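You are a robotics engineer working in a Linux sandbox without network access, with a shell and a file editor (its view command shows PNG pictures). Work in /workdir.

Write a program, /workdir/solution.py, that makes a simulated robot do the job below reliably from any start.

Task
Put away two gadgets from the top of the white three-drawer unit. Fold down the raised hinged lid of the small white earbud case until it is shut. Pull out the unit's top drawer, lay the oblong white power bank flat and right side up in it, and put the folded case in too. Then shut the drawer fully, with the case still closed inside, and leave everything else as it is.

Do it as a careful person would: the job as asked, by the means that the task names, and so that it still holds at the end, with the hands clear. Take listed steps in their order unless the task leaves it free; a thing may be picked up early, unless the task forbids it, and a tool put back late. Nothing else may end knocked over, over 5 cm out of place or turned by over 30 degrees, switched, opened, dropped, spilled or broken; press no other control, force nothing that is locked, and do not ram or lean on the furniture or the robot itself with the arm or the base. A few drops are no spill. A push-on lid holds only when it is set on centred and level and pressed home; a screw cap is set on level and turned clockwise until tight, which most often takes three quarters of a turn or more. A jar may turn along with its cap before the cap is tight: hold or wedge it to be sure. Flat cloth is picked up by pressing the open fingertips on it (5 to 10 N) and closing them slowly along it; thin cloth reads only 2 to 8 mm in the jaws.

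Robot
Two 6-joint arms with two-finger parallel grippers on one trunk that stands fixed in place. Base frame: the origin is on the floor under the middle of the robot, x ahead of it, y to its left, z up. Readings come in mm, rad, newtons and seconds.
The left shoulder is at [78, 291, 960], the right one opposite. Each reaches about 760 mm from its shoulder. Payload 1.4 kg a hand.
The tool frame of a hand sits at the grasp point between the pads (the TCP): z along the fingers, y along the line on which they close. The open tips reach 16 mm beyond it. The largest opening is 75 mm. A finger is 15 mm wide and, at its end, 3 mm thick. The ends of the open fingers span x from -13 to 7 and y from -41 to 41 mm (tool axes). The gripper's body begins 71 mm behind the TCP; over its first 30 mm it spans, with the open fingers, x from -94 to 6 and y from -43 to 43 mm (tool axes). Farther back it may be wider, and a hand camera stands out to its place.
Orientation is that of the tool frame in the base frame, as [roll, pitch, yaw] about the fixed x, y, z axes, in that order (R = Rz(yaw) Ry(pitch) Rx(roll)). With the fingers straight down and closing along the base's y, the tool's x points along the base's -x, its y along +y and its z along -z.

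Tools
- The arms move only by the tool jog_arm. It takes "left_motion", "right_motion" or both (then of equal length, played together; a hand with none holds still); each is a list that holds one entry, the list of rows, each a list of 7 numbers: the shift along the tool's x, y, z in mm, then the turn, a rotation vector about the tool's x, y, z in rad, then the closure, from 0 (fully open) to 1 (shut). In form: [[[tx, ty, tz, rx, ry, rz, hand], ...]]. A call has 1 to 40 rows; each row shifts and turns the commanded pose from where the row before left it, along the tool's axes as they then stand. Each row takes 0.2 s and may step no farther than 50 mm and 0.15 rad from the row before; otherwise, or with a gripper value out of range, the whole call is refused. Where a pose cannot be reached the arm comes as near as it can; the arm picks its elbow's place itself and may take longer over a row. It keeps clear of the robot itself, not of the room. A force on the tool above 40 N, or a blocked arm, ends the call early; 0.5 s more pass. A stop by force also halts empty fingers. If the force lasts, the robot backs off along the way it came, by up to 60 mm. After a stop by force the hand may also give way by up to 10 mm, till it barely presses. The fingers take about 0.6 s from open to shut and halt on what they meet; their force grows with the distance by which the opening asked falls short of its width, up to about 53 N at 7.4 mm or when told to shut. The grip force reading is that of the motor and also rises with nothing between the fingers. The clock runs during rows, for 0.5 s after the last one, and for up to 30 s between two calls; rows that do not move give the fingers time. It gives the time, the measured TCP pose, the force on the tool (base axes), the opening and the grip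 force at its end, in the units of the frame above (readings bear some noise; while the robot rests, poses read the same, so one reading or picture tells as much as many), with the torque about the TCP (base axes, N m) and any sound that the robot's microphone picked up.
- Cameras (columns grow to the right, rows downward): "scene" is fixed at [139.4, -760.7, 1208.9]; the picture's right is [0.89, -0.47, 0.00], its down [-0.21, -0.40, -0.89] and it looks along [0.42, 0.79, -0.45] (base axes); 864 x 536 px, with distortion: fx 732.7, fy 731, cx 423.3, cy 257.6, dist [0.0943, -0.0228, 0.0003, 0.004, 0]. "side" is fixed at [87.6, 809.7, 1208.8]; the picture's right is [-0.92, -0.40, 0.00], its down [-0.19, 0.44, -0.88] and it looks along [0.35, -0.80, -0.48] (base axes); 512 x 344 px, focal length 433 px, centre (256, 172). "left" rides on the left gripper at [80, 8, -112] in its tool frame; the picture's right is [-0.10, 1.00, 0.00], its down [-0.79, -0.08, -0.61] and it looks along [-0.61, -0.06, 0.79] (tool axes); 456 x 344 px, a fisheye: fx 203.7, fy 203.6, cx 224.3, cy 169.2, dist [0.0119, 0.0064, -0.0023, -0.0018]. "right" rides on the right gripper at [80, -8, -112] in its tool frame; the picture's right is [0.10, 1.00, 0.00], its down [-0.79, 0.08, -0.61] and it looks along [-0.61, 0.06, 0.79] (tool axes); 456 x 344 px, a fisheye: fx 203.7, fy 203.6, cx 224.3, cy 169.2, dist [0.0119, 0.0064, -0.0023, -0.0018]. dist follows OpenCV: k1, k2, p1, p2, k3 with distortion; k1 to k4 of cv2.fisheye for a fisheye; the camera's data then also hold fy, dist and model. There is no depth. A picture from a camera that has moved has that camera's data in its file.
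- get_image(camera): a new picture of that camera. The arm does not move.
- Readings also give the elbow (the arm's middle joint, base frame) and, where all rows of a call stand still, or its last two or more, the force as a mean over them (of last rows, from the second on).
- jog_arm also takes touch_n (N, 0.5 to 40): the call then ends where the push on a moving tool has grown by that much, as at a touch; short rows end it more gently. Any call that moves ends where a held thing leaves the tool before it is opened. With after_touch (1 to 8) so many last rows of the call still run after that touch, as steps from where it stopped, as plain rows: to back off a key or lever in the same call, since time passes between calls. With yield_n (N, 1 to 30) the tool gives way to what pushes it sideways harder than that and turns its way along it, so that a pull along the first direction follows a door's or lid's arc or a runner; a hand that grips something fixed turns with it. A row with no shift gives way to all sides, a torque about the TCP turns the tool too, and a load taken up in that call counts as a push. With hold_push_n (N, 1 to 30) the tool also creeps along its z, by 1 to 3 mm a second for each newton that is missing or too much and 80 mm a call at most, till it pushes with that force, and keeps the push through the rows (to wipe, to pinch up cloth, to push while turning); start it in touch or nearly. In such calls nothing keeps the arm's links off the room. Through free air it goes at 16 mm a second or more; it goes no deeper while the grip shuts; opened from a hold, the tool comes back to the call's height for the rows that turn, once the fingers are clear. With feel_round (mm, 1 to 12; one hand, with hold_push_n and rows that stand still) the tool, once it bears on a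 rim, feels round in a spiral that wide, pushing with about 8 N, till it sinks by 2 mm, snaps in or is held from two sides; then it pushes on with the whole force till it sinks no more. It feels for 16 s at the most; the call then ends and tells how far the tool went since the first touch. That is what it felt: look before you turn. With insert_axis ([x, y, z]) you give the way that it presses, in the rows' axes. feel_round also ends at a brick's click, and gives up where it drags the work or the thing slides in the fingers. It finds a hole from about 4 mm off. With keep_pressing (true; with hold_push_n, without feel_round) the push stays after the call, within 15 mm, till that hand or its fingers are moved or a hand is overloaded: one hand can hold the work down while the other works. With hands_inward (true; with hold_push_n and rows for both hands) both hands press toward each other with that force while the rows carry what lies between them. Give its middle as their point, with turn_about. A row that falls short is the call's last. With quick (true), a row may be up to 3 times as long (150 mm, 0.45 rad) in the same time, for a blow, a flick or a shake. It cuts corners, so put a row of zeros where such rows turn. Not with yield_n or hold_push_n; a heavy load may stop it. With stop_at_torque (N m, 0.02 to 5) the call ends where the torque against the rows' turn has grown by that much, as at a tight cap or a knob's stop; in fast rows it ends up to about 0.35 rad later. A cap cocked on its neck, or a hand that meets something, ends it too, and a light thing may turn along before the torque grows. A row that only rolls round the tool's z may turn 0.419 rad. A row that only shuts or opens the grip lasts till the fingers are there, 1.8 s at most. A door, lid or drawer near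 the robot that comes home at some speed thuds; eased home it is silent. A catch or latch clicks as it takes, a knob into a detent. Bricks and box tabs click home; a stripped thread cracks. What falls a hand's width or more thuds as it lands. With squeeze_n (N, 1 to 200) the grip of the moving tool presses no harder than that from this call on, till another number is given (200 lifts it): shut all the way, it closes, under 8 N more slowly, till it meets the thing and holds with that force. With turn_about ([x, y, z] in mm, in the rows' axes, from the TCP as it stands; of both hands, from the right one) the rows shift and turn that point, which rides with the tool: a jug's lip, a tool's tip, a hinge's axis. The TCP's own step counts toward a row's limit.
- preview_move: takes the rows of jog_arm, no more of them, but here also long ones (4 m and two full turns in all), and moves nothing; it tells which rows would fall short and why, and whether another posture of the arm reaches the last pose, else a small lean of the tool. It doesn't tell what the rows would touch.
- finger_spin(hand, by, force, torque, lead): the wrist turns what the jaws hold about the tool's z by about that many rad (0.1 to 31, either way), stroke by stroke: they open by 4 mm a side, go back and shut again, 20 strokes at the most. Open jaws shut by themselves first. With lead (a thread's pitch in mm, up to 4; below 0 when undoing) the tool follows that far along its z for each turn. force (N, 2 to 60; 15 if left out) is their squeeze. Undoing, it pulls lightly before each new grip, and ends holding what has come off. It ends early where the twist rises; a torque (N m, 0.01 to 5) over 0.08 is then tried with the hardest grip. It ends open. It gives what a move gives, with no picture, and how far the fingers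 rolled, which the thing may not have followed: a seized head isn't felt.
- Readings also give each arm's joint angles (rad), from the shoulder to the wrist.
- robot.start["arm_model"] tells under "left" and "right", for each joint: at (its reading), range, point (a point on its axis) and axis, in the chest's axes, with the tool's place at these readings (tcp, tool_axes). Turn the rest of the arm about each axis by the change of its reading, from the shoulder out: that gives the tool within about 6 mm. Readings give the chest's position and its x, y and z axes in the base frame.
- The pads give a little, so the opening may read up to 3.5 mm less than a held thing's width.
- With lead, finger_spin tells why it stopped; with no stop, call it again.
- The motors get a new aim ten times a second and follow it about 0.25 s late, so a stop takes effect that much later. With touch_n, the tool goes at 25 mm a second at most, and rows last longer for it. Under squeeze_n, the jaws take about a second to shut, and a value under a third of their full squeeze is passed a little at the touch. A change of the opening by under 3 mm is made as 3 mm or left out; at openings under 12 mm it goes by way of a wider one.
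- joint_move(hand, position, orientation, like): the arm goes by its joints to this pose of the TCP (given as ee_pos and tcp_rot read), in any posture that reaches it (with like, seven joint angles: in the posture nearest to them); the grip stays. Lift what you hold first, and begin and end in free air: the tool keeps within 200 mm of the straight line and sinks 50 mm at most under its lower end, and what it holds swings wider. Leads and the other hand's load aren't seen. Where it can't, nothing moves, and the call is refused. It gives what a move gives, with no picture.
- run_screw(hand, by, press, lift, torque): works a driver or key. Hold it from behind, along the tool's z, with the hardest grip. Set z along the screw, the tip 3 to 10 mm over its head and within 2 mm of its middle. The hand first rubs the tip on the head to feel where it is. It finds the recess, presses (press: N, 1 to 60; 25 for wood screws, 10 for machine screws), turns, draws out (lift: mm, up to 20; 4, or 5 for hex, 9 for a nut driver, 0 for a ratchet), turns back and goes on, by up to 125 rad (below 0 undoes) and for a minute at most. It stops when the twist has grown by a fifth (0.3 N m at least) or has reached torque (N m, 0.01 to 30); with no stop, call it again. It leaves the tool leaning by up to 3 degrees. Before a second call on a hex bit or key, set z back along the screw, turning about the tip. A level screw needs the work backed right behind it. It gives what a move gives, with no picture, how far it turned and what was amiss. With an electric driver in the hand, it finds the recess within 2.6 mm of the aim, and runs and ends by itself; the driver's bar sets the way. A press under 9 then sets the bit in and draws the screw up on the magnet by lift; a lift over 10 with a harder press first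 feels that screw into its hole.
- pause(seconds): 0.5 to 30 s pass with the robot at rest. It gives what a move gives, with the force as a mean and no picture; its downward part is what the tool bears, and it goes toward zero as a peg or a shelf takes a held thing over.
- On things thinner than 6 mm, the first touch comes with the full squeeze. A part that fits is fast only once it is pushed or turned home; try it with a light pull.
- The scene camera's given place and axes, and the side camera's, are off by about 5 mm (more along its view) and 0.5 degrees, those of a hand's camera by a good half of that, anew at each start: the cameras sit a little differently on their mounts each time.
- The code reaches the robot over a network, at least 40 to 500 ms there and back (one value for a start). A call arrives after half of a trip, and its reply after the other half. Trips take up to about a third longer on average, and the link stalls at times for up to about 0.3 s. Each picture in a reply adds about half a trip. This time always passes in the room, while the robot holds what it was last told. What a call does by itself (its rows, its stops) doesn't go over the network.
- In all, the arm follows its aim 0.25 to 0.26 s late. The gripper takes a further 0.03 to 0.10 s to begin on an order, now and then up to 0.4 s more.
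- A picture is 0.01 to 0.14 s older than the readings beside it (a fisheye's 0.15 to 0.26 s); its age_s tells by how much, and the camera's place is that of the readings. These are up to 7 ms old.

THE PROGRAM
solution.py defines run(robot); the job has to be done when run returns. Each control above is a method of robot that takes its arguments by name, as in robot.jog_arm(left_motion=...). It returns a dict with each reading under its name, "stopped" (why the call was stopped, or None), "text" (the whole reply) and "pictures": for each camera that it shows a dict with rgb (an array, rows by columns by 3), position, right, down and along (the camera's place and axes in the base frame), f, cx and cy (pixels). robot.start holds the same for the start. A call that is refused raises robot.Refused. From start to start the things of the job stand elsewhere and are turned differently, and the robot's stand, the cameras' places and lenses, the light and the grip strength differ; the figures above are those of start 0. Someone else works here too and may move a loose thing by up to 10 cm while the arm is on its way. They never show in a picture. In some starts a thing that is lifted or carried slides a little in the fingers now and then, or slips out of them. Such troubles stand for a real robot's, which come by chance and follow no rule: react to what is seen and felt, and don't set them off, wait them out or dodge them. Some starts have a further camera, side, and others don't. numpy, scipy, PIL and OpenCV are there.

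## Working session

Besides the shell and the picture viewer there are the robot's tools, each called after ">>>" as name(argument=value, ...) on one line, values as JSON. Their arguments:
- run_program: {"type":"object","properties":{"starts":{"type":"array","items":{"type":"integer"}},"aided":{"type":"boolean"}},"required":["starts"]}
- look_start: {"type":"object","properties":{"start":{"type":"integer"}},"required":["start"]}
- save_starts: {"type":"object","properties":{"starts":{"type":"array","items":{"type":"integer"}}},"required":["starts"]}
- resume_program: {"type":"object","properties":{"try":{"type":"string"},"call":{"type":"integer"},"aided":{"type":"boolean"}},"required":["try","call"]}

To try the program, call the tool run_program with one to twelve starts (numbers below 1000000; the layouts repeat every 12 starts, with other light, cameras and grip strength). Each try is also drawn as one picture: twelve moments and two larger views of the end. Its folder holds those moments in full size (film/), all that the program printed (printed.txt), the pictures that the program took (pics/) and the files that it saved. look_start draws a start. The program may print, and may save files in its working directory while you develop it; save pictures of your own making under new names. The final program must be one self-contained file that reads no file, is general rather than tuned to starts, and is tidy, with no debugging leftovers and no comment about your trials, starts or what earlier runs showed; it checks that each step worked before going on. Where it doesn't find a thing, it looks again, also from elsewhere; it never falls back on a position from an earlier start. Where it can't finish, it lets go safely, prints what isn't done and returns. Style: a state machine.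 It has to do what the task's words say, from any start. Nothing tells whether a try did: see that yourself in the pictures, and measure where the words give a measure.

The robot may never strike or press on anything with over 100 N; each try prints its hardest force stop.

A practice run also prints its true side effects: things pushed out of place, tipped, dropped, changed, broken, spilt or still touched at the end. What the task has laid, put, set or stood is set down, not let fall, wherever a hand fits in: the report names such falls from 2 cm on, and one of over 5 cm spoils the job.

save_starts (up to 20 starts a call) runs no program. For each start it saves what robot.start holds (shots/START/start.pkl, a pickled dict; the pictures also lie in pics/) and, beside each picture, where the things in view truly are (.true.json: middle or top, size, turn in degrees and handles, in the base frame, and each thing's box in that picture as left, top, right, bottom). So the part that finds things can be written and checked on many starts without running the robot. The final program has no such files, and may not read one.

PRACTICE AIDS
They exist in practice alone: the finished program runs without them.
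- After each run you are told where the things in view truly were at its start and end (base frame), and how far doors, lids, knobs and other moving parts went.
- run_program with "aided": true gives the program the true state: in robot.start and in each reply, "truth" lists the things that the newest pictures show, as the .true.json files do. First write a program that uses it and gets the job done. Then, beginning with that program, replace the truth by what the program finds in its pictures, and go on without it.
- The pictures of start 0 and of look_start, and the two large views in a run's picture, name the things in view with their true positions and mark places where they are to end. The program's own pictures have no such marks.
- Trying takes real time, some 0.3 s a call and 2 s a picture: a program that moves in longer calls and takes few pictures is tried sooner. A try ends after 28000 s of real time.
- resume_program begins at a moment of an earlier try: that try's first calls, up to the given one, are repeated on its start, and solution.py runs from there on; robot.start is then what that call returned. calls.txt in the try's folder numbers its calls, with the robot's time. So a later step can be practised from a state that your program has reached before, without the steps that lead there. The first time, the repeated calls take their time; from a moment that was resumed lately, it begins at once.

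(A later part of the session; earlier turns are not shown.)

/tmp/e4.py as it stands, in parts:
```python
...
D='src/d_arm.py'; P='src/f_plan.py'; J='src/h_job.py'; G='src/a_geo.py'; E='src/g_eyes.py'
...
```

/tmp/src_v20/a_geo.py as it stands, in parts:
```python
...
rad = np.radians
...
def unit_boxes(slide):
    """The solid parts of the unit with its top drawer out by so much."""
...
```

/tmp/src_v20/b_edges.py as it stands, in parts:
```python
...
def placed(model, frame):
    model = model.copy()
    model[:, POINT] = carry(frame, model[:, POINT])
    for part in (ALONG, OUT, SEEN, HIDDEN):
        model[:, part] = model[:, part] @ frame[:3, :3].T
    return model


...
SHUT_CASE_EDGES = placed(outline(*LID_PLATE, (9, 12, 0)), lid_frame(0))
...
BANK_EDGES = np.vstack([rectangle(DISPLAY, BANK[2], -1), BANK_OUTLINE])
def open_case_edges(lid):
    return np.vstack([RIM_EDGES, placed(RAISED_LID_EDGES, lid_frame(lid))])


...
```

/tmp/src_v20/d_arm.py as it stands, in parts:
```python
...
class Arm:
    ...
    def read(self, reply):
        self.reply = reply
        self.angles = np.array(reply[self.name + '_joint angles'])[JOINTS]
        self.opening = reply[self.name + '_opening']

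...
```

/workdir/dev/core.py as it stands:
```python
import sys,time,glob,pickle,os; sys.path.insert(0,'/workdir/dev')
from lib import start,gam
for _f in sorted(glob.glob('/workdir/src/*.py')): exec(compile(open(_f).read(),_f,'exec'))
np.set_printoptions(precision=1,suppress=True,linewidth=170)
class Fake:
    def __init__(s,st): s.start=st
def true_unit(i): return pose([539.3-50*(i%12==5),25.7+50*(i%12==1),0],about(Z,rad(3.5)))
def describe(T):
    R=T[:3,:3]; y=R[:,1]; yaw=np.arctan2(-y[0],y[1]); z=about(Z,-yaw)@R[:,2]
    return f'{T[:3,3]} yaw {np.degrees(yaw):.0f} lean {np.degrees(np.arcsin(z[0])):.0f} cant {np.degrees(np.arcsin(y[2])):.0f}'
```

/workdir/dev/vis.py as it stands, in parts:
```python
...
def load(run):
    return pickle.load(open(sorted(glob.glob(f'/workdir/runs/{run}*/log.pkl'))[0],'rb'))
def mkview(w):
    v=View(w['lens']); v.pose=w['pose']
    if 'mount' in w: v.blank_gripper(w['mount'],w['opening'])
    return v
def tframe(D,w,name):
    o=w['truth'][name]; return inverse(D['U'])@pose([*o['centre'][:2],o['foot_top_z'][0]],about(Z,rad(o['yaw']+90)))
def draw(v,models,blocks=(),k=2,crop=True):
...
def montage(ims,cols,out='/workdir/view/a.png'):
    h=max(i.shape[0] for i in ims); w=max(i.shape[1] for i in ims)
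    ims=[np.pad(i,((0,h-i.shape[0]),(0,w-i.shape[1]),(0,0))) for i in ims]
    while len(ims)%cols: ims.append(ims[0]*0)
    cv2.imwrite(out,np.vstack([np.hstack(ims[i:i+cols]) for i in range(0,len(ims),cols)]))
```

>>> run_program(starts=[0,2,3,4,5,13], aided=true)

```text
start 0: the program crashed; ended at 48 s after 23 calls; force stops 0; side effects: none; picture: runs/022_start0/film.png
truly, at the start (base frame, mm): earbud case lid middle [619.0, -40.0, 741.0], turned to 100.0 degrees (shut 0.0, open 100.0); white unit top drawer middle [625.0, 31.0, 531.0], slid to 12.0 (shut 0.0, open 240.0); white power bank middle [600.0, 80.0, 707.0], turned -90.0 degrees; white unit top drawer top [688.0, 35.0, 464.0], turned -86.0 degrees; earbud case middle [590.0, -40.0, 709.0], turned -90.0 degrees; microphone arm lower link middle [671.0, -210.0, 990.0], turned to -0.0 degrees (shut -10.0, open 25.0)
truly, at the end (base frame, mm): earbud case lid middle [622.0, -41.0, 741.0], turned to 100.0 degrees (shut 0.0, open 100.0); white unit top drawer middle [625.0, 31.0, 531.0], slid to 12.0 (shut 0.0, open 240.0); white power bank middle [600.0, 80.0, 707.0], turned -90.0 degrees; white unit top drawer top [688.0, 35.0, 464.0], turned -86.0 degrees; earbud case middle [593.0, -39.0, 709.0], turned -93.0 degrees; white gaming headset middle [735.0, -98.0, 783.0], turned -90.0 degrees; microphone arm swivel middle [665.0, -209.0, 788.0], turned to 0.0 degrees (shut -50.0, open 35.0); headset cable middle [768.0, 83.0, 705.0]; microphone cable to the interface middle [772.0, -243.0, 758.0]; microphone arm lower link middle [671.0, -210.0, 990.0], turned to -0.0 degrees (shut -10.0, open 25.0); audio interface dim key middle [772.0, -307.0, 788.0], slid to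 -0.0 (shut 0.0, open 2.0); audio interface low cut key middle [805.0, -305.0, 796.0], slid to -0.0 (shut 0.0, open 2.0); audio interface mute key middle [773.0, -340.0, 788.0], slid to -0.0 (shut 0.0, open 2.0); audio interface phantom key middle [838.0, -304.0, 803.0], slid to -0.0 (shut 0.0, open 2.0); audio interface mono key middle [806.0, -338.0, 796.0], slid to -0.0 (shut 0.0, open 2.0); audio interface pad middle [840.0, -337.0, 803.0], slid to -0.0 (shut 0.0, open 2.0)
truly, parts that move: earbud case lid turns from 0 (shut) to 100 (open) degrees: 100 at the start, 100 to 100 on the way, 100 at the end; white unit top drawer slides from 0 (shut) to 240 (open) mm: 12 at the start, 12 to 12 on the way, 12 at the end; microphone arm lower link turns from -10 (shut) to 25 (open) degrees: -0 at the start, -0 to -0 on the way, -0 at the end; microphone arm swivel turns from -50 (shut) to 35 (open) degrees: 0 at the start, 0 to 0 on the way, 0 at the end; audio interface dim key slides from 0 (shut) to 2 (open) mm: -0 at the start, -0 to -0 on the way, -0 at the end; audio interface low cut key slides from 0 (shut) to 2 (open) mm: -0 at the start, -0 to -0 on the way, -0 at the end; audio interface mute key slides from 0 (shut) to 2 (open) mm: -0 at the start, -0 to -0 on the way, -0 at the end; audio interface phantom key slides from 0 (shut) to 2 (open) mm: -0 at the start, -0 to -0 on the way, -0 at the end
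Traceback (most recent call last):
  File "solution.py", line 1542, in inject
    job.gadget=g; job.pick(); arm=gr.arm; goal=F@gr.hold
                  ~~~~~~~~^^
  File "solution.py", line 1505, in new
    def new(self): log(name,f'#{len(self.robot.log)} t={self.robot.t}'); return old(self)
                                                                                ~~~^^^^^^
  File "solution.py", line 1368, in pick
    self.watch(arm, gadget, 12)
    ~~~~~~~~~~^^^^^^^^^^^^^^^^^
  File "solution.py", line 1229, in watch
    raise Trouble(f'the {gadget.name} is not where it was')
<run_path>.Trouble: the earbud case is not where it was

During handling of the above exception, another exception occurred:

Traceback (most recent call last):
  File "solution.py", line 1519, in run
    if 'inject' in globals(): inject(JOB)
                              ~~~~~~^^^^^
  File "solution.py", line 1547, in inject
    log('scramble trouble',t); job.grasp=None; job.recover()
                                               ~~~~~~~~~~~^^
  File "solution.py", line 1505, in new
    def new(self): log(name,f'#{len(self.robot.log)} t={self.robot.t}'); return old(self)
                                                                                ~~~^^^^^^
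  File "solution.py", line 1419, in recover
    self.rise(arm)
    ~~~~~~~~~^^^^^
  File "solution.py", line 1159, in rise
    arm.glide(shifted(here, Z * (SAFE_Z - here[2, 3])), step=25)
    ~~~~~~~~~^^^^^^^^^^^^^^^^^^^^^^^^^^^^^^^^^^^^^^^^^^^^^^^^^^^
  File "solution.py", line 614, in glide
    self.follow(self.track(goals, step), free)
                ~~~~~~~~~~^^^^^^^^^^^^^
  File "solution.py", line 610, in track
    raise Trouble(f'the {self.name} arm cannot reach along the way')
<run_path>.Trouble: the left arm cannot reach along the way

start 2: the program ran to its end; ended at 1000 s after 522 calls; force stops 0; side effects: none; picture: runs/022_start2/film.png
truly, at the start (base frame, mm): earbud case lid middle [619.0, -40.0, 741.0], turned to 100.0 degrees (shut 0.0, open 100.0); white unit top drawer middle [625.0, 31.0, 531.0], slid to 12.0 (shut 0.0, open 240.0); white power bank middle [600.0, 80.0, 707.0], turned -90.0 degrees; white unit top drawer top [688.0, 35.0, 464.0], turned -87.0 degrees; earbud case middle [590.0, -40.0, 709.0], turned -90.0 degrees; microphone arm lower link middle [671.0, -211.0, 990.0], turned to -0.0 degrees (shut -10.0, open 25.0); microphone cable middle [362.0, -268.0, 1264.0]; microphone arm swivel middle [665.0, -209.0, 788.0], turned to 0.0 degrees (shut -50.0, open 35.0)
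truly, at the end (base frame, mm): earbud case lid middle [597.0, -5.0, 721.0], turned to -0.0 degrees (shut 0.0, open 100.0); white unit top drawer middle [415.0, 18.0, 531.0], slid to 223.0 (shut 0.0, open 240.0); white power bank middle [435.0, -55.0, 471.0], turned -72.0 degrees; white unit top drawer top [477.0, 22.0, 464.0], turned -87.0 degrees; earbud case middle [597.0, -5.0, 709.0], turned -46.0 degrees; microphone cable middle [362.0, -268.0, 1264.0]; microphone arm lower link middle [671.0, -211.0, 990.0], turned to -0.0 degrees (shut -10.0, open 25.0); microphone arm swivel middle [665.0, -209.0, 788.0], turned to 0.0 degrees (shut -50.0, open 35.0); headphone plug middle [734.0, -426.0, 765.0], turned -88.0 degrees
truly, parts that move: earbud case lid turns from 0 (shut) to 100 (open) degrees: 100 at the start, -0 to 100 on the way, -0 at the end; white unit top drawer slides from 0 (shut) to 240 (open) mm: 12 at the start, 12 to 224.3 on the way, 223 at the end; microphone arm lower link turns from -10 (shut) to 25 (open) degrees: -0 at the start, -0 to -0 on the way, -0 at the end; microphone arm swivel turns from -50 (shut) to 35 (open) degrees: 0 at the start, 0 to 0 on the way, 0 at the end; audio interface monitor knob turns from 0 (shut) to 270 (open) degrees: 180 at the start, 180 to 180 on the way, 180 at the end; white unit middle drawer slides from 0 (shut) to 240 (open) mm: 0 at the start, 0 to 0 on the way, 0 at the end; audio interface gain knob turns from 0 (shut) to 270 (open) degrees: 0 at the start, 0 to 0 on the way, 0 at the end; white unit bottom drawer slides from 0 (shut) to 240 (open) mm: 0 at the start, 0 to 0 on the way, 0 at the end
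PICK: the earbud case is not where it was
PICK: the earbud case is not where it was
PICK: the earbud case is not where it was
PICK: the earbud case is not where it was
PICK: the earbud case is not where it was
PICK: the earbud case is not where it was
PICK: the earbud case is not where it was
PICK: the earbud case is not where it was
PICK: the earbud case is not where it was
PICK: the earbud case is not where it was
PICK: the earbud case is not where it was
PICK: the earbud case is not where it was
PICK: the earbud case is not where it was
Not done: laying the earbud case in the drawer, shutting the drawer fully.

start 3: the program ran to its end; ended at 728 s after 426 calls; force stops 0; side effects: none; picture: runs/022_start3/film.png
truly, at the start (base frame, mm): earbud case lid middle [619.0, -40.0, 741.0], turned to 100.0 degrees (shut 0.0, open 100.0); white unit top drawer middle [625.0, 31.0, 531.0], slid to 12.0 (shut 0.0, open 240.0); white power bank middle [600.0, 80.0, 707.0], turned -90.0 degrees; white unit top drawer top [688.0, 35.0, 464.0], turned -87.0 degrees; earbud case middle [590.0, -40.0, 709.0], turned -90.0 degrees; microphone arm lower link middle [671.0, -211.0, 990.0], turned to -0.0 degrees (shut -10.0, open 25.0); microphone cable middle [362.0, -268.0, 1264.0]; microphone arm swivel middle [665.0, -209.0, 788.0], turned to 0.0 degrees (shut -50.0, open 35.0); white gaming headset middle [735.0, -99.0, 783.0], turned -90.0 degrees
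truly, at the end (base frame, mm): earbud case lid middle [597.0, 3.0, 721.0], turned to -0.0 degrees (shut 0.0, open 100.0); white unit top drawer middle [426.0, 19.0, 531.0], slid to 212.1 (shut 0.0, open 240.0); white power bank middle [444.0, -75.0, 471.0], turned -72.0 degrees; white unit top drawer top [488.0, 23.0, 464.0], turned -87.0 degrees; earbud case middle [597.0, 3.0, 709.0], turned -128.0 degrees; microphone cable middle [362.0, -268.0, 1264.0]; microphone arm swivel middle [665.0, -209.0, 788.0], turned to 0.0 degrees (shut -50.0, open 35.0); microphone arm lower link middle [671.0, -211.0, 990.0], turned to -0.0 degrees (shut -10.0, open 25.0); headphone plug middle [734.0, -426.0, 765.0], turned -88.0 degrees
truly, parts that move: earbud case lid turns from 0 (shut) to 100 (open) degrees: 100 at the start, -0 to 100 on the way, -0 at the end; white unit top drawer slides from 0 (shut) to 240 (open) mm: 12 at the start, 12 to 214 on the way, 212.1 at the end; microphone arm lower link turns from -10 (shut) to 25 (open) degrees: -0 at the start, -0 to -0 on the way, -0 at the end; microphone arm swivel turns from -50 (shut) to 35 (open) degrees: 0 at the start, 0 to 0 on the way, 0 at the end; audio interface monitor knob turns from 0 (shut) to 270 (open) degrees: 180 at the start, 180 to 180 on the way, 180 at the end; white unit middle drawer slides from 0 (shut) to 240 (open) mm: 0 at the start, 0 to 0 on the way, 0 at the end; audio interface gain knob turns from 0 (shut) to 270 (open) degrees: 0 at the start, 0 to 0 on the way, 0 at the end; white unit bottom drawer slides from 0 (shut) to 240 (open) mm: 0 at the start, 0 to 0 on the way, 0 at the end
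PICK: the earbud case is not where it was
PICK: the earbud case is not where it was
PICK: the earbud case is not where it was
PICK: the earbud case is not where it was
PICK: the earbud case is not where it was
PICK: the earbud case is not where it was
DRAW_NEAR: the earbud case is not where it was
PICK: the earbud case is not where it was
PICK: the earbud case is not where it was
PICK: the earbud case is not where it was
DRAW_NEAR: the earbud case is not where it was
PICK: the earbud case is not where it was
PICK: the earbud case is not where it was
PICK: the earbud case is not where it was
DRAW_NEAR: the earbud case is not where it was
PICK: the earbud case is not where it was
Not done: laying the earbud case in the drawer, shutting the drawer fully.

start 4: the program ran to its end; ended at 884 s after 485 calls; force stops 0; side effects: none; picture: runs/022_start4/film.png
truly, at the start (base frame, mm): earbud case lid middle [619.0, -40.0, 741.0], turned to 100.0 degrees (shut 0.0, open 100.0); white unit top drawer middle [625.0, 31.0, 531.0], slid to 12.0 (shut 0.0, open 240.0); white power bank middle [600.0, 80.0, 707.0], turned -90.0 degrees; earbud case middle [590.0, -40.0, 709.0], turned -90.0 degrees; microphone cable middle [362.0, -268.0, 1264.0]; microphone arm lower link middle [671.0, -211.0, 990.0], turned to -0.0 degrees (shut -10.0, open 25.0); microphone arm swivel middle [665.0, -209.0, 788.0], turned to 0.0 degrees (shut -50.0, open 35.0)
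truly, at the end (base frame, mm): earbud case lid middle [664.0, 74.0, 485.0], turned to -0.0 degrees (shut 0.0, open 100.0); white unit top drawer middle [637.0, 32.0, 531.0], slid to -0.0 (shut 0.0, open 240.0); white power bank middle [653.0, -44.0, 471.0], turned -72.0 degrees; white unit top drawer top [700.0, 36.0, 464.0], turned -87.0 degrees; earbud case middle [664.0, 74.0, 473.0], turned -10.0 degrees; microphone arm swivel middle [665.0, -209.0, 788.0], turned to 0.0 degrees (shut -50.0, open 35.0); microphone cable middle [362.0, -268.0, 1264.0]; microphone arm lower link middle [671.0, -211.0, 990.0], turned to -0.0 degrees (shut -10.0, open 25.0); headphone plug middle [734.0, -426.0, 765.0], turned -88.0 degrees
truly, parts that move: earbud case lid turns from 0 (shut) to 100 (open) degrees: 100 at the start, -0 to 100 on the way, -0 at the end; white unit top drawer slides from 0 (shut) to 240 (open) mm: 12 at the start, -0 to 213.6 on the way, -0 at the end; microphone arm lower link turns from -10 (shut) to 25 (open) degrees: -0 at the start, -0 to -0 on the way, -0 at the end; microphone arm swivel turns from -50 (shut) to 35 (open) degrees: 0 at the start, 0 to 0 on the way, 0 at the end; audio interface monitor knob turns from 0 (shut) to 270 (open) degrees: 180 at the start, 180 to 180 on the way, 180 at the end; white unit middle drawer slides from 0 (shut) to 240 (open) mm: 0 at the start, 0 to 0 on the way, 0 at the end; audio interface gain knob turns from 0 (shut) to 270 (open) degrees: 0 at the start, 0 to 0 on the way, 0 at the end; metronome winding key turns from 0 (shut) to 360 (open) degrees: 0 at the start, 0 to 0 on the way, 0 at the end
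PICK: the earbud case is not where it was
PICK: the earbud case is not where it was
PICK: the earbud case is not where it was
PICK: the earbud case is not where it was
PICK: the earbud case is not where it was
PICK: the earbud case is not where it was
PICK: the earbud case is not where it was
PICK: the earbud case is not where it was
PICK: the earbud case is not where it was
PICK: the earbud case is not where it was
PICK: the earbud case is not where it was
PICK: the earbud case is not where it was

start 5: the program ran to its end; ended at 527 s after 265 calls; force stops 0; side effects: none; picture: runs/022_start5/film.png
truly, at the start (base frame, mm): earbud case lid middle [569.0, -40.0, 741.0], turned to 100.0 degrees (shut 0.0, open 100.0); white unit top drawer middle [575.0, 31.0, 531.0], slid to 12.0 (shut 0.0, open 240.0); white power bank middle [550.0, 80.0, 707.0], turned -90.0 degrees; earbud case middle [540.0, -40.0, 709.0], turned -90.0 degrees; microphone arm swivel middle [615.0, -209.0, 788.0], turned to 0.0 degrees (shut -50.0, open 35.0); microphone arm lower link middle [624.0, -210.0, 990.0], turned to 0.9 degrees (shut -10.0, open 25.0); white gaming headset middle [685.0, -99.0, 783.0], turned -90.0 degrees; microphone cable to the interface middle [722.0, -243.0, 758.0]; audio interface dim key middle [722.0, -307.0, 788.0], slid to -0.0 (shut 0.0, open 2.0); microphone cable middle [320.0, -268.0, 1268.0]; audio interface low cut key middle [755.0, -306.0, 796.0], slid to -0.0 (shut 0.0, open 2.0)
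truly, at the end (base frame, mm): earbud case lid middle [606.0, 76.0, 485.0], turned to -0.0 degrees (shut 0.0, open 100.0); white unit top drawer middle [587.0, 32.0, 531.0], slid to -0.0 (shut 0.0, open 240.0); white unit top drawer top [650.0, 36.0, 464.0], turned -87.0 degrees; microphone arm swivel middle [615.0, -209.0, 788.0], turned to 0.0 degrees (shut -50.0, open 35.0); microphone arm lower link middle [624.0, -210.0, 990.0], turned to 0.9 degrees (shut -10.0, open 25.0); microphone cable middle [320.0, -268.0, 1268.0]; headphone plug middle [684.0, -426.0, 765.0], turned -88.0 degrees; audio interface dim key middle [722.0, -307.0, 788.0], slid to -0.0 (shut 0.0, open 2.0); audio interface monitor knob middle [734.0, -406.0, 797.0], turned to 180.0 degrees (shut 0.0, open 270.0); microphone cable to the interface middle [722.0, -243.0, 758.0]; audio interface low cut key middle [755.0, -306.0, 796.0], slid to -0.0 (shut 0.0, open 2.0)
truly, parts that move: earbud case lid turns from 0 (shut) to 100 (open) degrees: 100 at the start, -0 to 100 on the way, -0 at the end; white unit top drawer slides from 0 (shut) to 240 (open) mm: 12 at the start, -0 to 225.3 on the way, -0 at the end; microphone arm swivel turns from -50 (shut) to 35 (open) degrees: 0 at the start, 0 to 0 on the way, 0 at the end; microphone arm lower link turns from -10 (shut) to 25 (open) degrees: 0.9 at the start, 0.9 to 0.9 on the way, 0.9 at the end; audio interface dim key slides from 0 (shut) to 2 (open) mm: -0 at the start, -0 to -0 on the way, -0 at the end; audio interface low cut key slides from 0 (shut) to 2 (open) mm: -0 at the start, -0 to -0 on the way, -0 at the end; audio interface monitor knob turns from 0 (shut) to 270 (open) degrees: 180 at the start, 180 to 180 on the way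, 180 at the end; audio interface phantom key slides from 0 (shut) to 2 (open) mm: -0 at the start, -0 to -0 on the way, -0 at the end

start 13: the program ran to its end; ended at 474 s after 228 calls; force stops 0; side effects: none; picture: runs/022_start13/film.png
truly, at the start (base frame, mm): earbud case lid middle [619.0, 10.0, 741.0], turned to 100.0 degrees (shut 0.0, open 100.0); white unit top drawer middle [625.0, 81.0, 531.0], slid to 12.0 (shut 0.0, open 240.0); white power bank middle [600.0, 130.0, 707.0], turned -90.0 degrees; white unit top drawer top [688.0, 85.0, 464.0], turned -87.0 degrees; earbud case middle [590.0, 10.0, 709.0], turned -90.0 degrees; microphone cable middle [362.0, -218.0, 1264.0]; microphone arm lower link middle [671.0, -161.0, 990.0], turned to -0.0 degrees (shut -10.0, open 25.0); microphone arm swivel middle [665.0, -159.0, 788.0], turned to 0.0 degrees (shut -50.0, open 35.0)
truly, at the end (base frame, mm): earbud case lid middle [652.0, 102.0, 485.0], turned to -0.0 degrees (shut 0.0, open 100.0); white unit top drawer middle [637.0, 82.0, 531.0], slid to -0.0 (shut 0.0, open 240.0); white power bank middle [654.0, -15.0, 471.0], turned -75.0 degrees; white unit top drawer top [700.0, 86.0, 464.0], turned -87.0 degrees; earbud case middle [652.0, 102.0, 473.0], turned -100.0 degrees; microphone cable middle [362.0, -218.0, 1264.0]; microphone arm lower link middle [671.0, -161.0, 990.0], turned to -0.0 degrees (shut -10.0, open 25.0); microphone arm swivel middle [665.0, -159.0, 788.0], turned to 0.0 degrees (shut -50.0, open 35.0); headphone plug middle [734.0, -376.0, 765.0], turned -88.0 degrees
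truly, parts that move: earbud case lid turns from 0 (shut) to 100 (open) degrees: 100 at the start, -0 to 100 on the way, -0 at the end; white unit top drawer slides from 0 (shut) to 240 (open) mm: 12 at the start, -0 to 213.8 on the way, -0 at the end; microphone arm lower link turns from -10 (shut) to 25 (open) degrees: -0 at the start, -0 to -0 on the way, -0 at the end; microphone arm swivel turns from -50 (shut) to 35 (open) degrees: 0 at the start, 0 to 0 on the way, 0 at the end; audio interface monitor knob turns from 0 (shut) to 270 (open) degrees: 180 at the start, 180 to 180 on the way, 180 at the end; white unit middle drawer slides from 0 (shut) to 240 (open) mm: 0 at the start, 0 to 0 on the way, 0 at the end; audio interface gain knob turns from 0 (shut) to 270 (open) degrees: 0 at the start, 0 to 0 on the way, 0 at the end; white unit bottom drawer slides from 0 (shut) to 240 (open) mm: 0 at the start, 0 to 0 on the way, 0 at the end
```

```bash
cd /workdir; for s in 2 3 4; do echo "== $s"; grep -E "SCRAMBLE|scramble|FOLD|plan|drag|case" runs/022_start$s/log.txt | cut -c1-150 | head -42; done
```

```text
== 2
   UNSEEN case 23/19 [ 46.  -69.7 699.7] -4 105 true [ 46.8 -68.9 700. ] -4 0 100.0
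   seen case 19/9 [ 46.4 -69.8 699.7] -4 104 true [ 46.8 -68.9 700. ] -4 0 100.0
SCRAMBLE earbud case 36.62288954468715 -85.81384527993865 46.47449200322106
   seen case 22/0 [ 46.3 -69.7 699.3] -5 103 true [ 46.8 -68.9 700. ] -4 0 100.0
   seen case 19/0 [ 45.2 -69.2 699.9] -4 100 true [ 46.8 -68.9 700. ] -4 0 100.0
   seen case 30/4 [ 36.9 -88.  699.3] 42 103 true [ 37.6 -87.4 700. ] 44 0 100.0
SCRAMBLE power bank 58.1357907115338 103.0082854562468 79.78317072036525
SCRAMBLE DONE 79
   seen case 27/5 [ 36.7 -88.2 699.5] 42 102 true [ 37.6 -87.4 700. ] 44 0 100.0
FOLD_LID #90 t=160.4
  plan right [ 66.1 -61.5 768.1] yaw 42 lean 45 cant 0
   seen case 17/0 [ 36.1 -87.9 699.7] 42 101 true [ 37.6 -87.4 700. ] 44 0 100.0
   seen case 19/0 [ 35.8 -85.4 699.5] 42 101 true [ 37.6 -87.4 700. ] 44 0 100.0
   UNSEEN case 3/0 [ 66.5 -68.2 699.8] 16 59 true [ 51.6 -39.1 700. ] 36 0 100.0
   seen case 30/5 [ 52.7 -38.7 698.3] 36 100 true [ 51.6 -39.1 700. ] 36 0 100.0
FOLD_LID #116 t=207.3
  plan right [ 82.9 -16.7 767.8] yaw 36 lean 55 cant -0
   seen case 21/0 [ 50.7 -38.5 699.6] 36 97 true [ 51.6 -39.1 700. ] 36 0 100.0
   seen case 16/0 [ 49.3 -38.7 700.1] 36 104 true [ 51.6 -39.1 700. ] 36 0 100.0
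   seen case 41/12 [ 51.8 -38.9 699.6] 37 0 true [ 50.6 -39.1 700. ] 36 0 -0.0
  plan left [-47.5  10.  584.6] yaw -90 lean 0 cant 20 -> [-265.6   10.   584.6] yaw -90 lean -10 cant 15 230
   seen case 55/0 [ 54.1 -43.8 697.9] 37 0 true [ 50.6 -39.1 700. ] 36 0 -0.0
  plan left [ 54.2 105.4 718.1] yaw -15 lean 35 cant -0 -> [-112.5  -77.   482.4] yaw -75 lean 35 cant 0
   seen case 55/3 [ 52.  -41.4 699.2] 37 0 true [ 50.6 -39.1 700. ] 36 0 -0.0
  plan right [ 49.  -43.8 717. ] yaw 37 lean 40 cant 0 -> [-112.5   36.3  481.8] yaw 75 lean 40 cant 0
   seen case 12/6 [ 51.7 -37.9 699.5] 36 0 true [ 50.6 -39.1 700. ] 36 0 -0.0
   UNSEEN case 0/0 [ 50.  -36.2 700.2] 36 0 true [ 50.6 -39.1 700. ] 36 0 -0.0
>>> PICK: the earbud case is not where it was
   seen case 18/8 [ 51.3 -39.8 700.2] 37 0 true [ 50.6 -39.1 700. ] 36 0 -0.0
  plan right [ 48.2 -42.1 718.1] yaw 37 lean 40 cant 0 -> [-110.1   36.3  481.8] yaw 75 lean 40 cant 0
   seen case 16/7 [ 51.1 -38.3 699.7] 36 0 true [ 50.6 -39.1 700. ] 36 0 -0.0
   UNSEEN case 0/0 [ 56.  -45.4 700.3] 36 0 true [ 50.6 -39.1 700. ] 36 0 -0.0
>>> PICK: the earbud case is not where it was
   UNSEEN case 18/6 [ 51.  -38.6 699.9] 37 0 true [ 50.6 -39.1 700. ] 36 0 -0.0
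   UNSEEN case 18/13 [ 51.  -38.7 699.9] 37 0 true [ 50.6 -39.1 700. ] 36 0 -0.0
   seen case 37/3 [ 50.8 -39.3 700. ] 37 0 true [ 50.6 -39.1 700. ] 36 0 -0.0
  plan right [ 47.8 -41.6 717.9] yaw 37 lean 40 cant 0 -> [-110.1   36.3  481.8] yaw 75 lean 40 cant 0
   seen case 15/0 [ 50.9 -38.7 699.8] 36 0 true [ 50.6 -39.1 700. ] 36 0 -0.0
   UNSEEN case 0/0 [ 56.7 -41.9 699.4] 36 0 true [ 50.6 -39.1 700. ] 36 0 -0.0
>>> PICK: the earbud case is not where it was
   UNSEEN case 17/8 [ 50.9 -38.4 699.7] 37 0 true [ 50.6 -39.1 700. ] 36 0 -0.0
   UNSEEN case 16/12 [ 50.6 -38.6 699.9] 37 0 true [ 50.6 -39.1 700. ] 36 0 -0.0
== 3
   seen case 22/12 [ 47.9 -69.4 699. ] -4 95 true [ 46.8 -68.9 700. ] -4 0 100.0
SCRAMBLE earbud case 41.90322950066129 -53.468016171288184 -42.05996266629686
   seen case 20/0 [ 53.3 -72.5 699.5] -6 93 true [ 46.8 -68.9 700. ] -4 0 100.0
   seen case 23/0 [ 46.2 -70.8 699.5] -3 97 true [ 46.8 -68.9 700. ] -4 0 100.0
   seen case 31/1 [ 41.1 -49.  699.5] -42 104 true [ 41.  -48.5 700. ] -42 0 100.0
SCRAMBLE power bank 53.06241732645846 69.67580700610942 49.427127349139546
SCRAMBLE DONE 66
   UNSEEN case 6/5 [ 41.6 -48.5 699.4] -41 100 true [ 41.  -48.5 700. ] -42 0 100.0
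   seen case 26/6 [ 41.7 -48.4 699.3] -41 102 true [ 41.  -48.5 700. ] -42 0 100.0
FOLD_LID #77 t=140.2
  plan left [ 71.  -74.2 768.2] yaw -41 lean 55 cant -0
   seen case 18/0 [ 39.2 -46.6 700.5] -42 103 true [ 41.  -48.5 700. ] -42 0 100.0
   seen case 17/0 [ 37.4 -45.2 701.1] -42 105 true [ 41.  -48.5 700. ] -42 0 100.0
   seen case 46/6 [ 39.4 -48.3 701.1] -43 0 true [ 40.  -48.5 700. ] -42 0 -0.0
  plan left [-48.   10.  584.6] yaw -90 lean 0 cant 20 -> [-255.6   10.   584.6] yaw -90 lean -5 cant 15 220
   seen case 49/2 [ 39.7 -48.5 700.9] -43 0 true [ 40.  -48.5 700. ] -42 0 -0.0
  plan left [ 53.3  72.  717.5] yaw -43 lean 40 cant 0 -> [-107.5  -96.3  481.8] yaw -75 lean 40 cant 0
   seen case 52/7 [ 39.8 -48.6 700.8] -43 0 true [ 40.  -48.5 700. ] -42 0 -0.0
  plan right [ 37.7 -51.  719.2] yaw 47 lean 35 cant 0 -> [-107.1   37.   482.4] yaw 75 lean 35 cant 0
   seen case 15/0 [ 40.5 -46.  699.4] -43 0 true [ 40.  -48.5 700. ] -42 0 -0.0
   UNSEEN case 0/0 [ 13.8 -56.6 699.6] -90 0 true [ 40.  -48.5 700. ] -42 0 -0.0
>>> PICK: the earbud case is not where it was
   seen case 26/3 [ 39.4 -47.8 700.9] -43 0 true [ 40.  -48.5 700. ] -42 0 -0.0
  plan right [ 37.3 -50.1 719.3] yaw 47 lean 35 cant 0 -> [-105.7   37.   482.4] yaw 75 lean 35 cant 0
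   seen case 13/0 [ 40.3 -45.9 699.6] -43 0 true [ 40.  -48.5 700. ] -42 0 -0.0
   UNSEEN case 0/0 [ 13.3 -46.5 700. ] -4 0 true [ 40.  -48.5 700. ] -42 0 -0.0
>>> PICK: the earbud case is not where it was
   seen case 26/1 [ 39.6 -48.1 700.9] -42 0 true [ 40.  -48.5 700. ] -42 0 -0.0
  plan right [ 37.6 -50.4 719.3] yaw 48 lean 35 cant 0 -> [-105.4   37.   482.4] yaw 75 lean 35 cant 0
   seen case 10/0 [ 40.2 -46.8 699.7] -43 0 true [ 40.  -48.5 700. ] -42 0 -0.0
   UNSEEN case 0/0 [ 13.3 -59.7 700. ] -90 0 true [ 40.  -48.5 700. ] -42 0 -0.0
>>> PICK: the earbud case is not where it was
   seen case 28/2 [ 39.8 -48.2 700.8] -42 0 true [ 40.  -48.5 700. ] -42 0 -0.0
  plan right [ 52.4 -22.9 718.7] yaw 48 lean 40 cant 0 -> [-93.7  36.3 481.8] yaw 75 lean 40 cant 0
  drag left [  3.4 -78.1 731.1] yaw -75 lean 45 cant -0 way [15.2 28.2 -0. ] end [ 55. -20.] -42
   seen case 16/0 [ 40.5 -50.4 699.4] -43 0 true [ 40.  -48.5 700. ] -42 0 -0.0
   seen case 39/6 [ 56.6 -26.5 700.6] -42 0 true [ 56.4 -26.4 700. ] -42 0 -0.0
  plan right [ 54.1 -29.4 718.4] yaw 48 lean 40 cant 0 -> [-94.5  36.3 481.8] yaw 75 lean 40 cant 0
   seen case 9/0 [ 56.7 -24.1 699.9] -41 0 true [ 56.4 -26.4 700. ] -42 0 -0.0
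   UNSEEN case 0/0 [ 49.4 -54.7 700.4] 47 0 true [ 56.4 -26.4 700. ] -42 0 -0.0
>>> PICK: the earbud case is not where it was
   seen case 31/3 [ 56.  -25.7 700.8] -41 0 true [ 56.4 -26.4 700. ] -42 0 -0.0
== 4
   seen case 51/5 [ 47.9 -68.8 698.9] -3 98 true [ 46.8 -68.9 700. ] -4 0 100.0
SCRAMBLE earbud case 55.18749286093578 -68.46208729950712 51.63940202776607
   seen case 16/0 [ 45.8 -69.3 699.5] -4 106 true [ 46.8 -68.9 700. ] -4 0 100.0
   seen case 20/0 [ 44.7 -69.7 700.1] -4 103 true [ 46.8 -68.9 700. ] -4 0 100.0
   seen case 20/10 [ 56.4 -70.3 699.3] 48 101 true [ 56.7 -70.5 700. ] 50 0 100.0
SCRAMBLE power bank 51.565384559406745 116.96547246788008 74.85050544651384
SCRAMBLE DONE 64
   seen case 25/15 [ 56.7 -70.4 699.3] 50 101 true [ 56.7 -70.5 700. ] 50 0 100.0
FOLD_LID #70 t=129.3
  plan right [ 82.2 -40.4 768. ] yaw 50 lean 45 cant -0
   seen case 20/0 [ 55.4 -69.6 699.3] 48 101 true [ 56.7 -70.5 700. ] 50 0 100.0
   seen case 23/0 [ 56.1 -69.6 699.3] 48 101 true [ 56.7 -70.5 700. ] 50 0 100.0
   seen case 50/6 [ 57.1 -71.4 700.7] 49 0 true [ 56.6 -71.5 700. ] 50 0 -0.0
  plan left [-47.3  10.  584.6] yaw -90 lean 0 cant 20 -> [-255.6   10.   584.6] yaw -90 lean -10 cant 15 220
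   seen case 36/4 [ 57.3 -73.6 699.9] 49 0 true [ 56.6 -71.5 700. ] 50 0 -0.0
  plan left [ 50.1 115.7 718.6] yaw -18 lean 30 cant -0 -> [-106.9  -77.8  482.9] yaw -75 lean 30 cant 0
   seen case 39/5 [ 56.8 -73.3 700. ] 49 0 true [ 56.6 -71.5 700. ] 50 0 -0.0
  plan right [ 54.7 -75.7 718.4] yaw 49 lean 35 cant 0 -> [-94.8  37.  482.4] yaw 75 lean 35 cant 0
   seen case 16/0 [ 56.8 -71.1 699.8] 49 0 true [ 56.6 -71.5 700. ] 50 0 -0.0
   UNSEEN case 0/0 [ 56.2 -68.1 699.9] 49 0 true [ 56.6 -71.5 700. ] 50 0 -0.0
>>> PICK: the earbud case is not where it was
   seen case 51/9 [ 57.  -71.4 700.6] 49 0 true [ 56.6 -71.5 700. ] 50 0 -0.0
  plan right [ 55.  -73.8 719. ] yaw 49 lean 35 cant 0 -> [-94.   37.  482.4] yaw 75 lean 35 cant 0
   seen case 17/0 [ 56.6 -71.1 699.8] 49 0 true [ 56.6 -71.5 700. ] 50 0 -0.0
   UNSEEN case 1/0 [ 56.1 -67.7 700. ] 49 0 true [ 56.6 -71.5 700. ] 50 0 -0.0
>>> PICK: the earbud case is not where it was
   seen case 52/12 [ 56.9 -71.4 700.5] 49 0 true [ 56.6 -71.5 700. ] 50 0 -0.0
  plan right [ 54.9 -73.7 718.9] yaw 49 lean 35 cant 0 -> [-93.9  37.  482.4] yaw 75 lean 35 cant 0
   seen case 15/0 [ 56.9 -70.9 699.6] 48 0 true [ 56.6 -71.5 700. ] 50 0 -0.0
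   UNSEEN case 2/0 [ 56.9 -67.6 699.6] 49 0 true [ 56.6 -71.5 700. ] 50 0 -0.0
>>> PICK: the earbud case is not where it was
   seen case 50/9 [ 57.  -71.7 700.6] 49 0 true [ 56.6 -71.5 700. ] 50 0 -0.0
  plan right [ 72.5 -62.9 718.4] yaw 49 lean 40 cant 0 -> [-93.8  36.3 481.8] yaw 75 lean 40 cant 0
  drag left [ 23.3 -98.4 730.7] yaw -60 lean 45 cant 0 way [18.  11.7 -0. ] end [ 75. -60.] 49
   seen case 17/2 [ 57.2 -74.  700.1] 49 0 true [ 56.6 -71.5 700. ] 50 0 -0.0
   seen case 36/0 [ 72.4 -60.7 700. ] 49 0 true [ 72.4 -59.5 700. ] 50 0 -0.0
  plan right [ 70.  -62.7 718.4] yaw 43 lean 35 cant 0 -> [-94.   37.  482.4] yaw 75 lean 35 cant 0
   seen case 15/0 [ 72.8 -58.5 699.7] 49 0 true [ 72.4 -59.5 700. ] 50 0 -0.0
   UNSEEN case 1/0 [ 72.4 -54.7 699.8] 50 0 true [ 72.4 -59.5 700. ] 50 0 -0.0
>>> PICK: the earbud case is not where it was
   seen case 51/10 [ 72.4 -59.2 700.7] 49 0 true [ 72.4 -59.5 700. ] 50 0 -0.0
  plan right [ 69.9 -61.1 719.1] yaw 43 lean 35 cant 0 -> [-93.5  37.  482.4] yaw 75 lean 35 cant 0
```

```bash
cd /workdir; cat runs/022_start0/log.txt | cut -c1-170; for s in 5 13; do echo "== $s"; grep -E "SCRAMBLE|scramble|FOLD|plan|drag|case" runs/022_start$s/log.txt | cut -c1-150 | head -40; done; cat dev/t_show.py
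```

```text
FIND_UNIT #0 t=0
   !! 1 3.8 thud None
 look#5 right share 0.85 n 435 d [ -2.5 -16.3  -4.1] [0.4 5.2 1. ] slide 11.3 true 12.0
   seen bank 32/0 [ 64.   50.4 699.7] -4 0 true [ 64.1  50.3 700. ] -4 0 
   seen case 35/5 [ 46.9 -69.6 699.8] -4 96 true [ 46.8 -68.9 700. ] -4 0 100.0
SCRAMBLE earbud case 41.000088995686475 -75.41247384836709 -63.07738249183076
PICK #7 t=10.8
 look#13 left share 0.87 n 240 d [-7.9 -9.7  5.1] [ 2.5 -3.  -1.3] slide 12.0 true 12.0
 look#16 left share 0.83 n 100 d [-1.1  5.8 -3.1] [-0.5 -0.   0.3] slide 12.2 true 12.0
   seen case 12/0 [ 54.1 -70.7 699.6] -6 92 true [ 46.8 -68.9 700. ] -4 0 100.0
 look#21 left share 0.77 n 63 d [-5.8  3.2 -4.2] [-0.2  0.6  0.2] slide 11.8 true 12.0
   seen case 8/5 [ 55.  -64.3 700.2] -91 95 true [ 49.8 -68.1 700. ] -6 0 100.0
scramble trouble the earbud case is not where it was
RECOVER #21 t=45.6
== 5
   seen case 44/3 [ 46.9 -69.  699.3] -2 101 true [ 46.8 -68.9 700. ] -4 0 100.0
SCRAMBLE earbud case 59.106472567465076 -73.85356204262118 -51.12608968013731
   seen case 14/0 [ 45.4 -69.8 699.6] -5 110 true [ 46.8 -68.9 700. ] -4 0 100.0
   seen case 18/0 [ 47.2 -70.4 698.9] -3 98 true [ 46.8 -68.9 700. ] -4 0 100.0
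   seen case 20/0 [ 57.8 -69.4 699.9] -53 104 true [ 57.8 -68.6 700. ] -54 0 99.9
SCRAMBLE power bank 53.472746548161076 60.2700402620083 63.38889023337559
SCRAMBLE DONE 63
   seen case 23/6 [ 57.9 -68.9 700. ] -55 98 true [ 57.8 -68.6 700. ] -54 0 99.9
FOLD_LID #69 t=133.0
  plan left [ 79.4 -99.4 769.3] yaw -55 lean 45 cant 0
   seen case 17/0 [ 56.5 -67.5 700.5] -53 103 true [ 57.8 -68.6 700. ] -54 0 99.9
   seen case 19/0 [ 56.6 -69.8 700.1] -54 102 true [ 57.8 -68.6 700. ] -54 0 99.9
   seen case 54/12 [ 58.8 -69.3 700.7] -54 0 true [ 58.8 -68.6 700. ] -54 0 -0.0
  plan left [-47.8  10.  584.6] yaw -90 lean -10 cant 20 -> [-205.6   10.   584.6] yaw -90 lean -10 cant 15 170
   seen case 57/0 [ 58.8 -69.3 700.5] -54 0 true [ 58.8 -68.6 700. ] -54 0 -0.0
  plan left [-167.3   10.   649.4] yaw -90 lean 0 cant 0 -> [-236.5   10.   649.4] yaw -90 lean 0 cant 0 230.0
   seen case 56/10 [ 58.7 -69.4 700.4] -55 0 true [ 58.8 -68.6 700. ] -54 0 -0.0
  plan left [ 52.5  61.2 718.8] yaw -30 lean 25 cant -0 -> [-124.3  -98.7  483.2] yaw -90 lean 25 cant 0
   seen case 56/5 [ 58.7 -69.4 700.5] -54 0 true [ 58.8 -68.6 700. ] -54 0 -0.0
  plan right [ 57.7 -70.1 719.7] yaw 36 lean 25 cant 0 -> [-112.4   38.8  483.2] yaw 75 lean 25 cant 0
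   seen case 22/0 [ 59.2 -69.  699.5] -55 0 true [ 58.8 -68.6 700. ] -54 0 -0.0
   seen case 12/0 [ 59.3 -68.7 699.7] -54 0 true [ 58.8 -68.6 700. ] -54 0 -0.0
   seen case 41/0 [-105.7   44.7  463.3] -14 0 true [-104.7   42.5  464. ] -14 0 -0.0
  plan left [-228.8   10.   649.4] yaw -90 lean 0 cant 0 -> [-126.5   10.   649.4] yaw -90 lean 0 cant 0 120
  plan left [-168.    10.   584.6] yaw -90 lean -5 cant 20 -> [-35.6  10.  584.6] yaw -90 lean -5 cant 20 0
== 13
   seen case 36/7 [ 46.8 -68.8 699.3] -5 96 true [ 46.8 -68.9 700. ] -4 0 100.0
SCRAMBLE earbud case 59.45892050872372 -65.9499218517409 -51.77746532046763
   seen case 18/0 [ 54.5 -69.8 699.5] -6 91 true [ 46.8 -68.9 700. ] -4 0 100.0
   seen case 23/0 [ 47.3 -69.7 698.8] -2 95 true [ 46.8 -68.9 700. ] -4 0 100.0
   UNSEEN case 14/0 [ 58.2 -61.3 699.6] -58 102 true [ 58.3 -59.6 700. ] -58 0 100.0
   UNSEEN case 18/10 [ 58.3 -61.3 699.6] -58 102 true [ 58.3 -59.6 700. ] -58 0 100.0
   seen case 23/0 [ 58.1 -61.3 699.5] -58 102 true [ 58.3 -59.6 700. ] -58 0 100.0
SCRAMBLE power bank 79.32902820790676 59.281123615286845 36.70129348617738
SCRAMBLE DONE 69
   UNSEEN case 8/8 [ 58.8 -60.3 699.1] -61 103 true [ 58.3 -59.6 700. ] -58 0 100.0
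   seen case 20/6 [ 58.2 -60.5 699.1] -59 103 true [ 58.3 -59.6 700. ] -58 0 100.0
FOLD_LID #80 t=160.9
  plan left [ 78.8 -95.  767.7] yaw -59 lean 50 cant -0
   seen case 17/0 [ 56.6 -58.8 700.3] -58 103 true [ 58.3 -59.6 700. ] -58 0 100.0
   seen case 10/0 [ 53.1 -55.1 700. ] -59 109 true [ 58.3 -59.6 700. ] -58 0 100.0
   seen case 39/12 [ 55.9 -58.9 700.7] -59 0 true [ 55.4 -58.4 700. ] -60 0 -0.0
  plan left [-47.8  10.  584.6] yaw -90 lean -10 cant 20 -> [-255.6   10.   584.6] yaw -90 lean -10 cant 15 220
   seen case 41/9 [ 55.8 -59.2 700.8] -59 0 true [ 55.4 -58.4 700. ] -60 0 -0.0
  plan left [ 78.2  62.6 718.5] yaw -53 lean 30 cant -0 -> [-107.   -97.8  482.9] yaw -75 lean 30 cant 0
   seen case 38/1 [ 55.7 -59.3 700.8] -58 0 true [ 55.4 -58.4 700. ] -60 0 -0.0
  plan right [ 52.4 -61.3 718.7] yaw 32 lean 40 cant 0 -> [-107.1   16.3  481.8] yaw 75 lean 40 cant 0
   seen case 14/0 [ 56.7 -57.4 699.9] -60 0 true [ 55.4 -58.4 700. ] -60 0 -0.0
   seen case 5/0 [ 55.8 -56.3 700.1] -60 0 true [ 55.4 -58.4 700. ] -60 0 -0.0
   seen case 52/2 [-98.2  19.1 464.4] -13 0 true [-97.1  19.  464. ] -14 0 0.0
  plan left [-247.    10.   584.6] yaw -90 lean -5 cant 15 -> [-35.6  10.  584.6] yaw -90 lean -5 cant 20 0
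exec(open('/workdir/dev/vis.py').read())
D=load(sys.argv[1]); calls=[int(a) for a in sys.argv[2:]]; ims=[]
for w in D['views']:
    if w['call'] in calls and 'mount' in w:
        v=mkview(w); M=[unit_edges(w['slide'])]
        for n,E in (('white power bank',BANK_EDGES),('earbud case',SHUT_CASE_EDGES)):
            if n in w['truth']: M.append(placed(E,tframe(D,w,n)))
        ims.append(draw(v,M,unit_boxes(w['slide']),k=1.5))
montage(ims,2)
```

```bash
cd /workdir; cat dev/vis.py; for s in 2 3 4; do grep -B1 -E "UNSEEN case [0-9]/0" runs/022_start$s/log.txt | grep look | head -3 | cut -c1-120; done
```

```text
exec(open('/workdir/dev/core.py').read())
def load(run):
    return pickle.load(open(sorted(glob.glob(f'/workdir/runs/{run}*/log.pkl'))[0],'rb'))
def mkview(w):
    v=View(w['lens']); v.pose=w['pose']
    if 'mount' in w: v.blank_gripper(w['mount'],w['opening'])
    return v
def tframe(D,w,name):
    o=w['truth'][name]; return inverse(D['U'])@pose([*o['centre'][:2],o['foot_top_z'][0]],about(Z,rad(o['yaw']+90)))
def draw(v,models,blocks=(),k=2,crop=True):
    im=cv2.resize(gam(np.ascontiguousarray(v.lens['rgb'][...,::-1])),None,fx=k,fy=k,interpolation=cv2.INTER_CUBIC)
    for M in models:
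        px,dk,sh=v.trace(M,blocks)
        if not sh.any(): continue
        px,dk=px[sh],dk[sh]; off,w=v.seek(px,dk,M[sh,SIGN]==0,3)
        for p,d,o,ww in zip(px,dk,off,w):
            c=(0,255,0) if ww>.3 and abs(o)<1.1 else (0,200,255) if ww>.3 else (0,0,255)
            cv2.circle(im,tuple(np.round((p+.5)*k-.5).astype(int)),1,c,-1)
    if v.fisheye: im=im[::-1,::-1][int(50*k):,int(10*k):int(446*k)]
    return np.ascontiguousarray(im)
def montage(ims,cols,out='/workdir/view/a.png'):
    h=max(i.shape[0] for i in ims); w=max(i.shape[1] for i in ims)
    ims=[np.pad(i,((0,h-i.shape[0]),(0,w-i.shape[1]),(0,0))) for i in ims]
    while len(ims)%cols: ims.append(ims[0]*0)
    cv2.imwrite(out,np.vstack([np.hstack(ims[i:i+cols]) for i in range(0,len(ims),cols)]))
 look#214 right share 0.80 n 65 d [ 1.1 -0.2 -0.7] [0.2 0.1 0.1] slide 223.0 true 223.0
 look#230 right share 0.67 n 74 d [ 1.4 -0.3 -0.2] [0.2 0.  0.1] slide 218.2 true 223.0
 look#251 right share 0.76 n 65 d [ 0.7 -0.2 -0.6] [0.2 0.2 0.1] slide 218.1 true 223.0
 look#166 right share 0.74 n 62 d [ 1.7 -0.4  0.2] [0.3 0.1 0.1] slide 212.6 true 212.1
 look#182 right share 0.74 n 62 d [ 1.2 -0.3 -0.7] [0.  0.  0.2] slide 209.8 true 212.1
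 look#198 right share 0.73 n 63 d [ 0.5 -0.6 -0.2] [0.2 0.2 0.1] slide 209.2 true 212.1
 look#160 right share 0.68 n 69 d [ 0.6 -0.1 -0.5] [0.2 0.1 0.2] slide 211.9 true 212.1
 look#176 right share 0.67 n 70 d [ 0.6  1.1 -0.3] [0.1 0.1 0.2] slide 210.4 true 212.1
 look#192 right share 0.69 n 70 d [ 0.8  0.2 -0.4] [0.1 0.1 0.2] slide 210.2 true 212.1
```

```bash
cd /workdir; cat > dev/t_show3.py <<'E'
exec(open('/workdir/dev/vis.py').read())
ims=[]
for a in sys.argv[1:]:
    run,c=a.split(':'); D=load(run)
    for w in D['views']:
        if w['call']==int(c) and 'mount' in w:
            v=mkview(w); M=[]
            lid=w['truth'].get('earbud case lid',{}).get('now',0)
            for n,E in (('white power bank',BANK_EDGES),('earbud case',open_case_edges(rad(lid)) if lid>10 else SHUT_CASE_EDGES)):
                if n in w['truth']: M.append(placed(E,tframe(D,w,n)))
            im=draw(v,M,unit_boxes(w['slide']),k=2.6); h,ww=im.shape[:2]; ims.append(im[int(.12*h):int(.8*h),int(.22*ww):int(.78*ww)])
montage(ims,2)
E
python3 dev/t_show3.py 022_start2:214 022_start3:166 022_start4:160 021_start36:107
```

```text
(no output)
```

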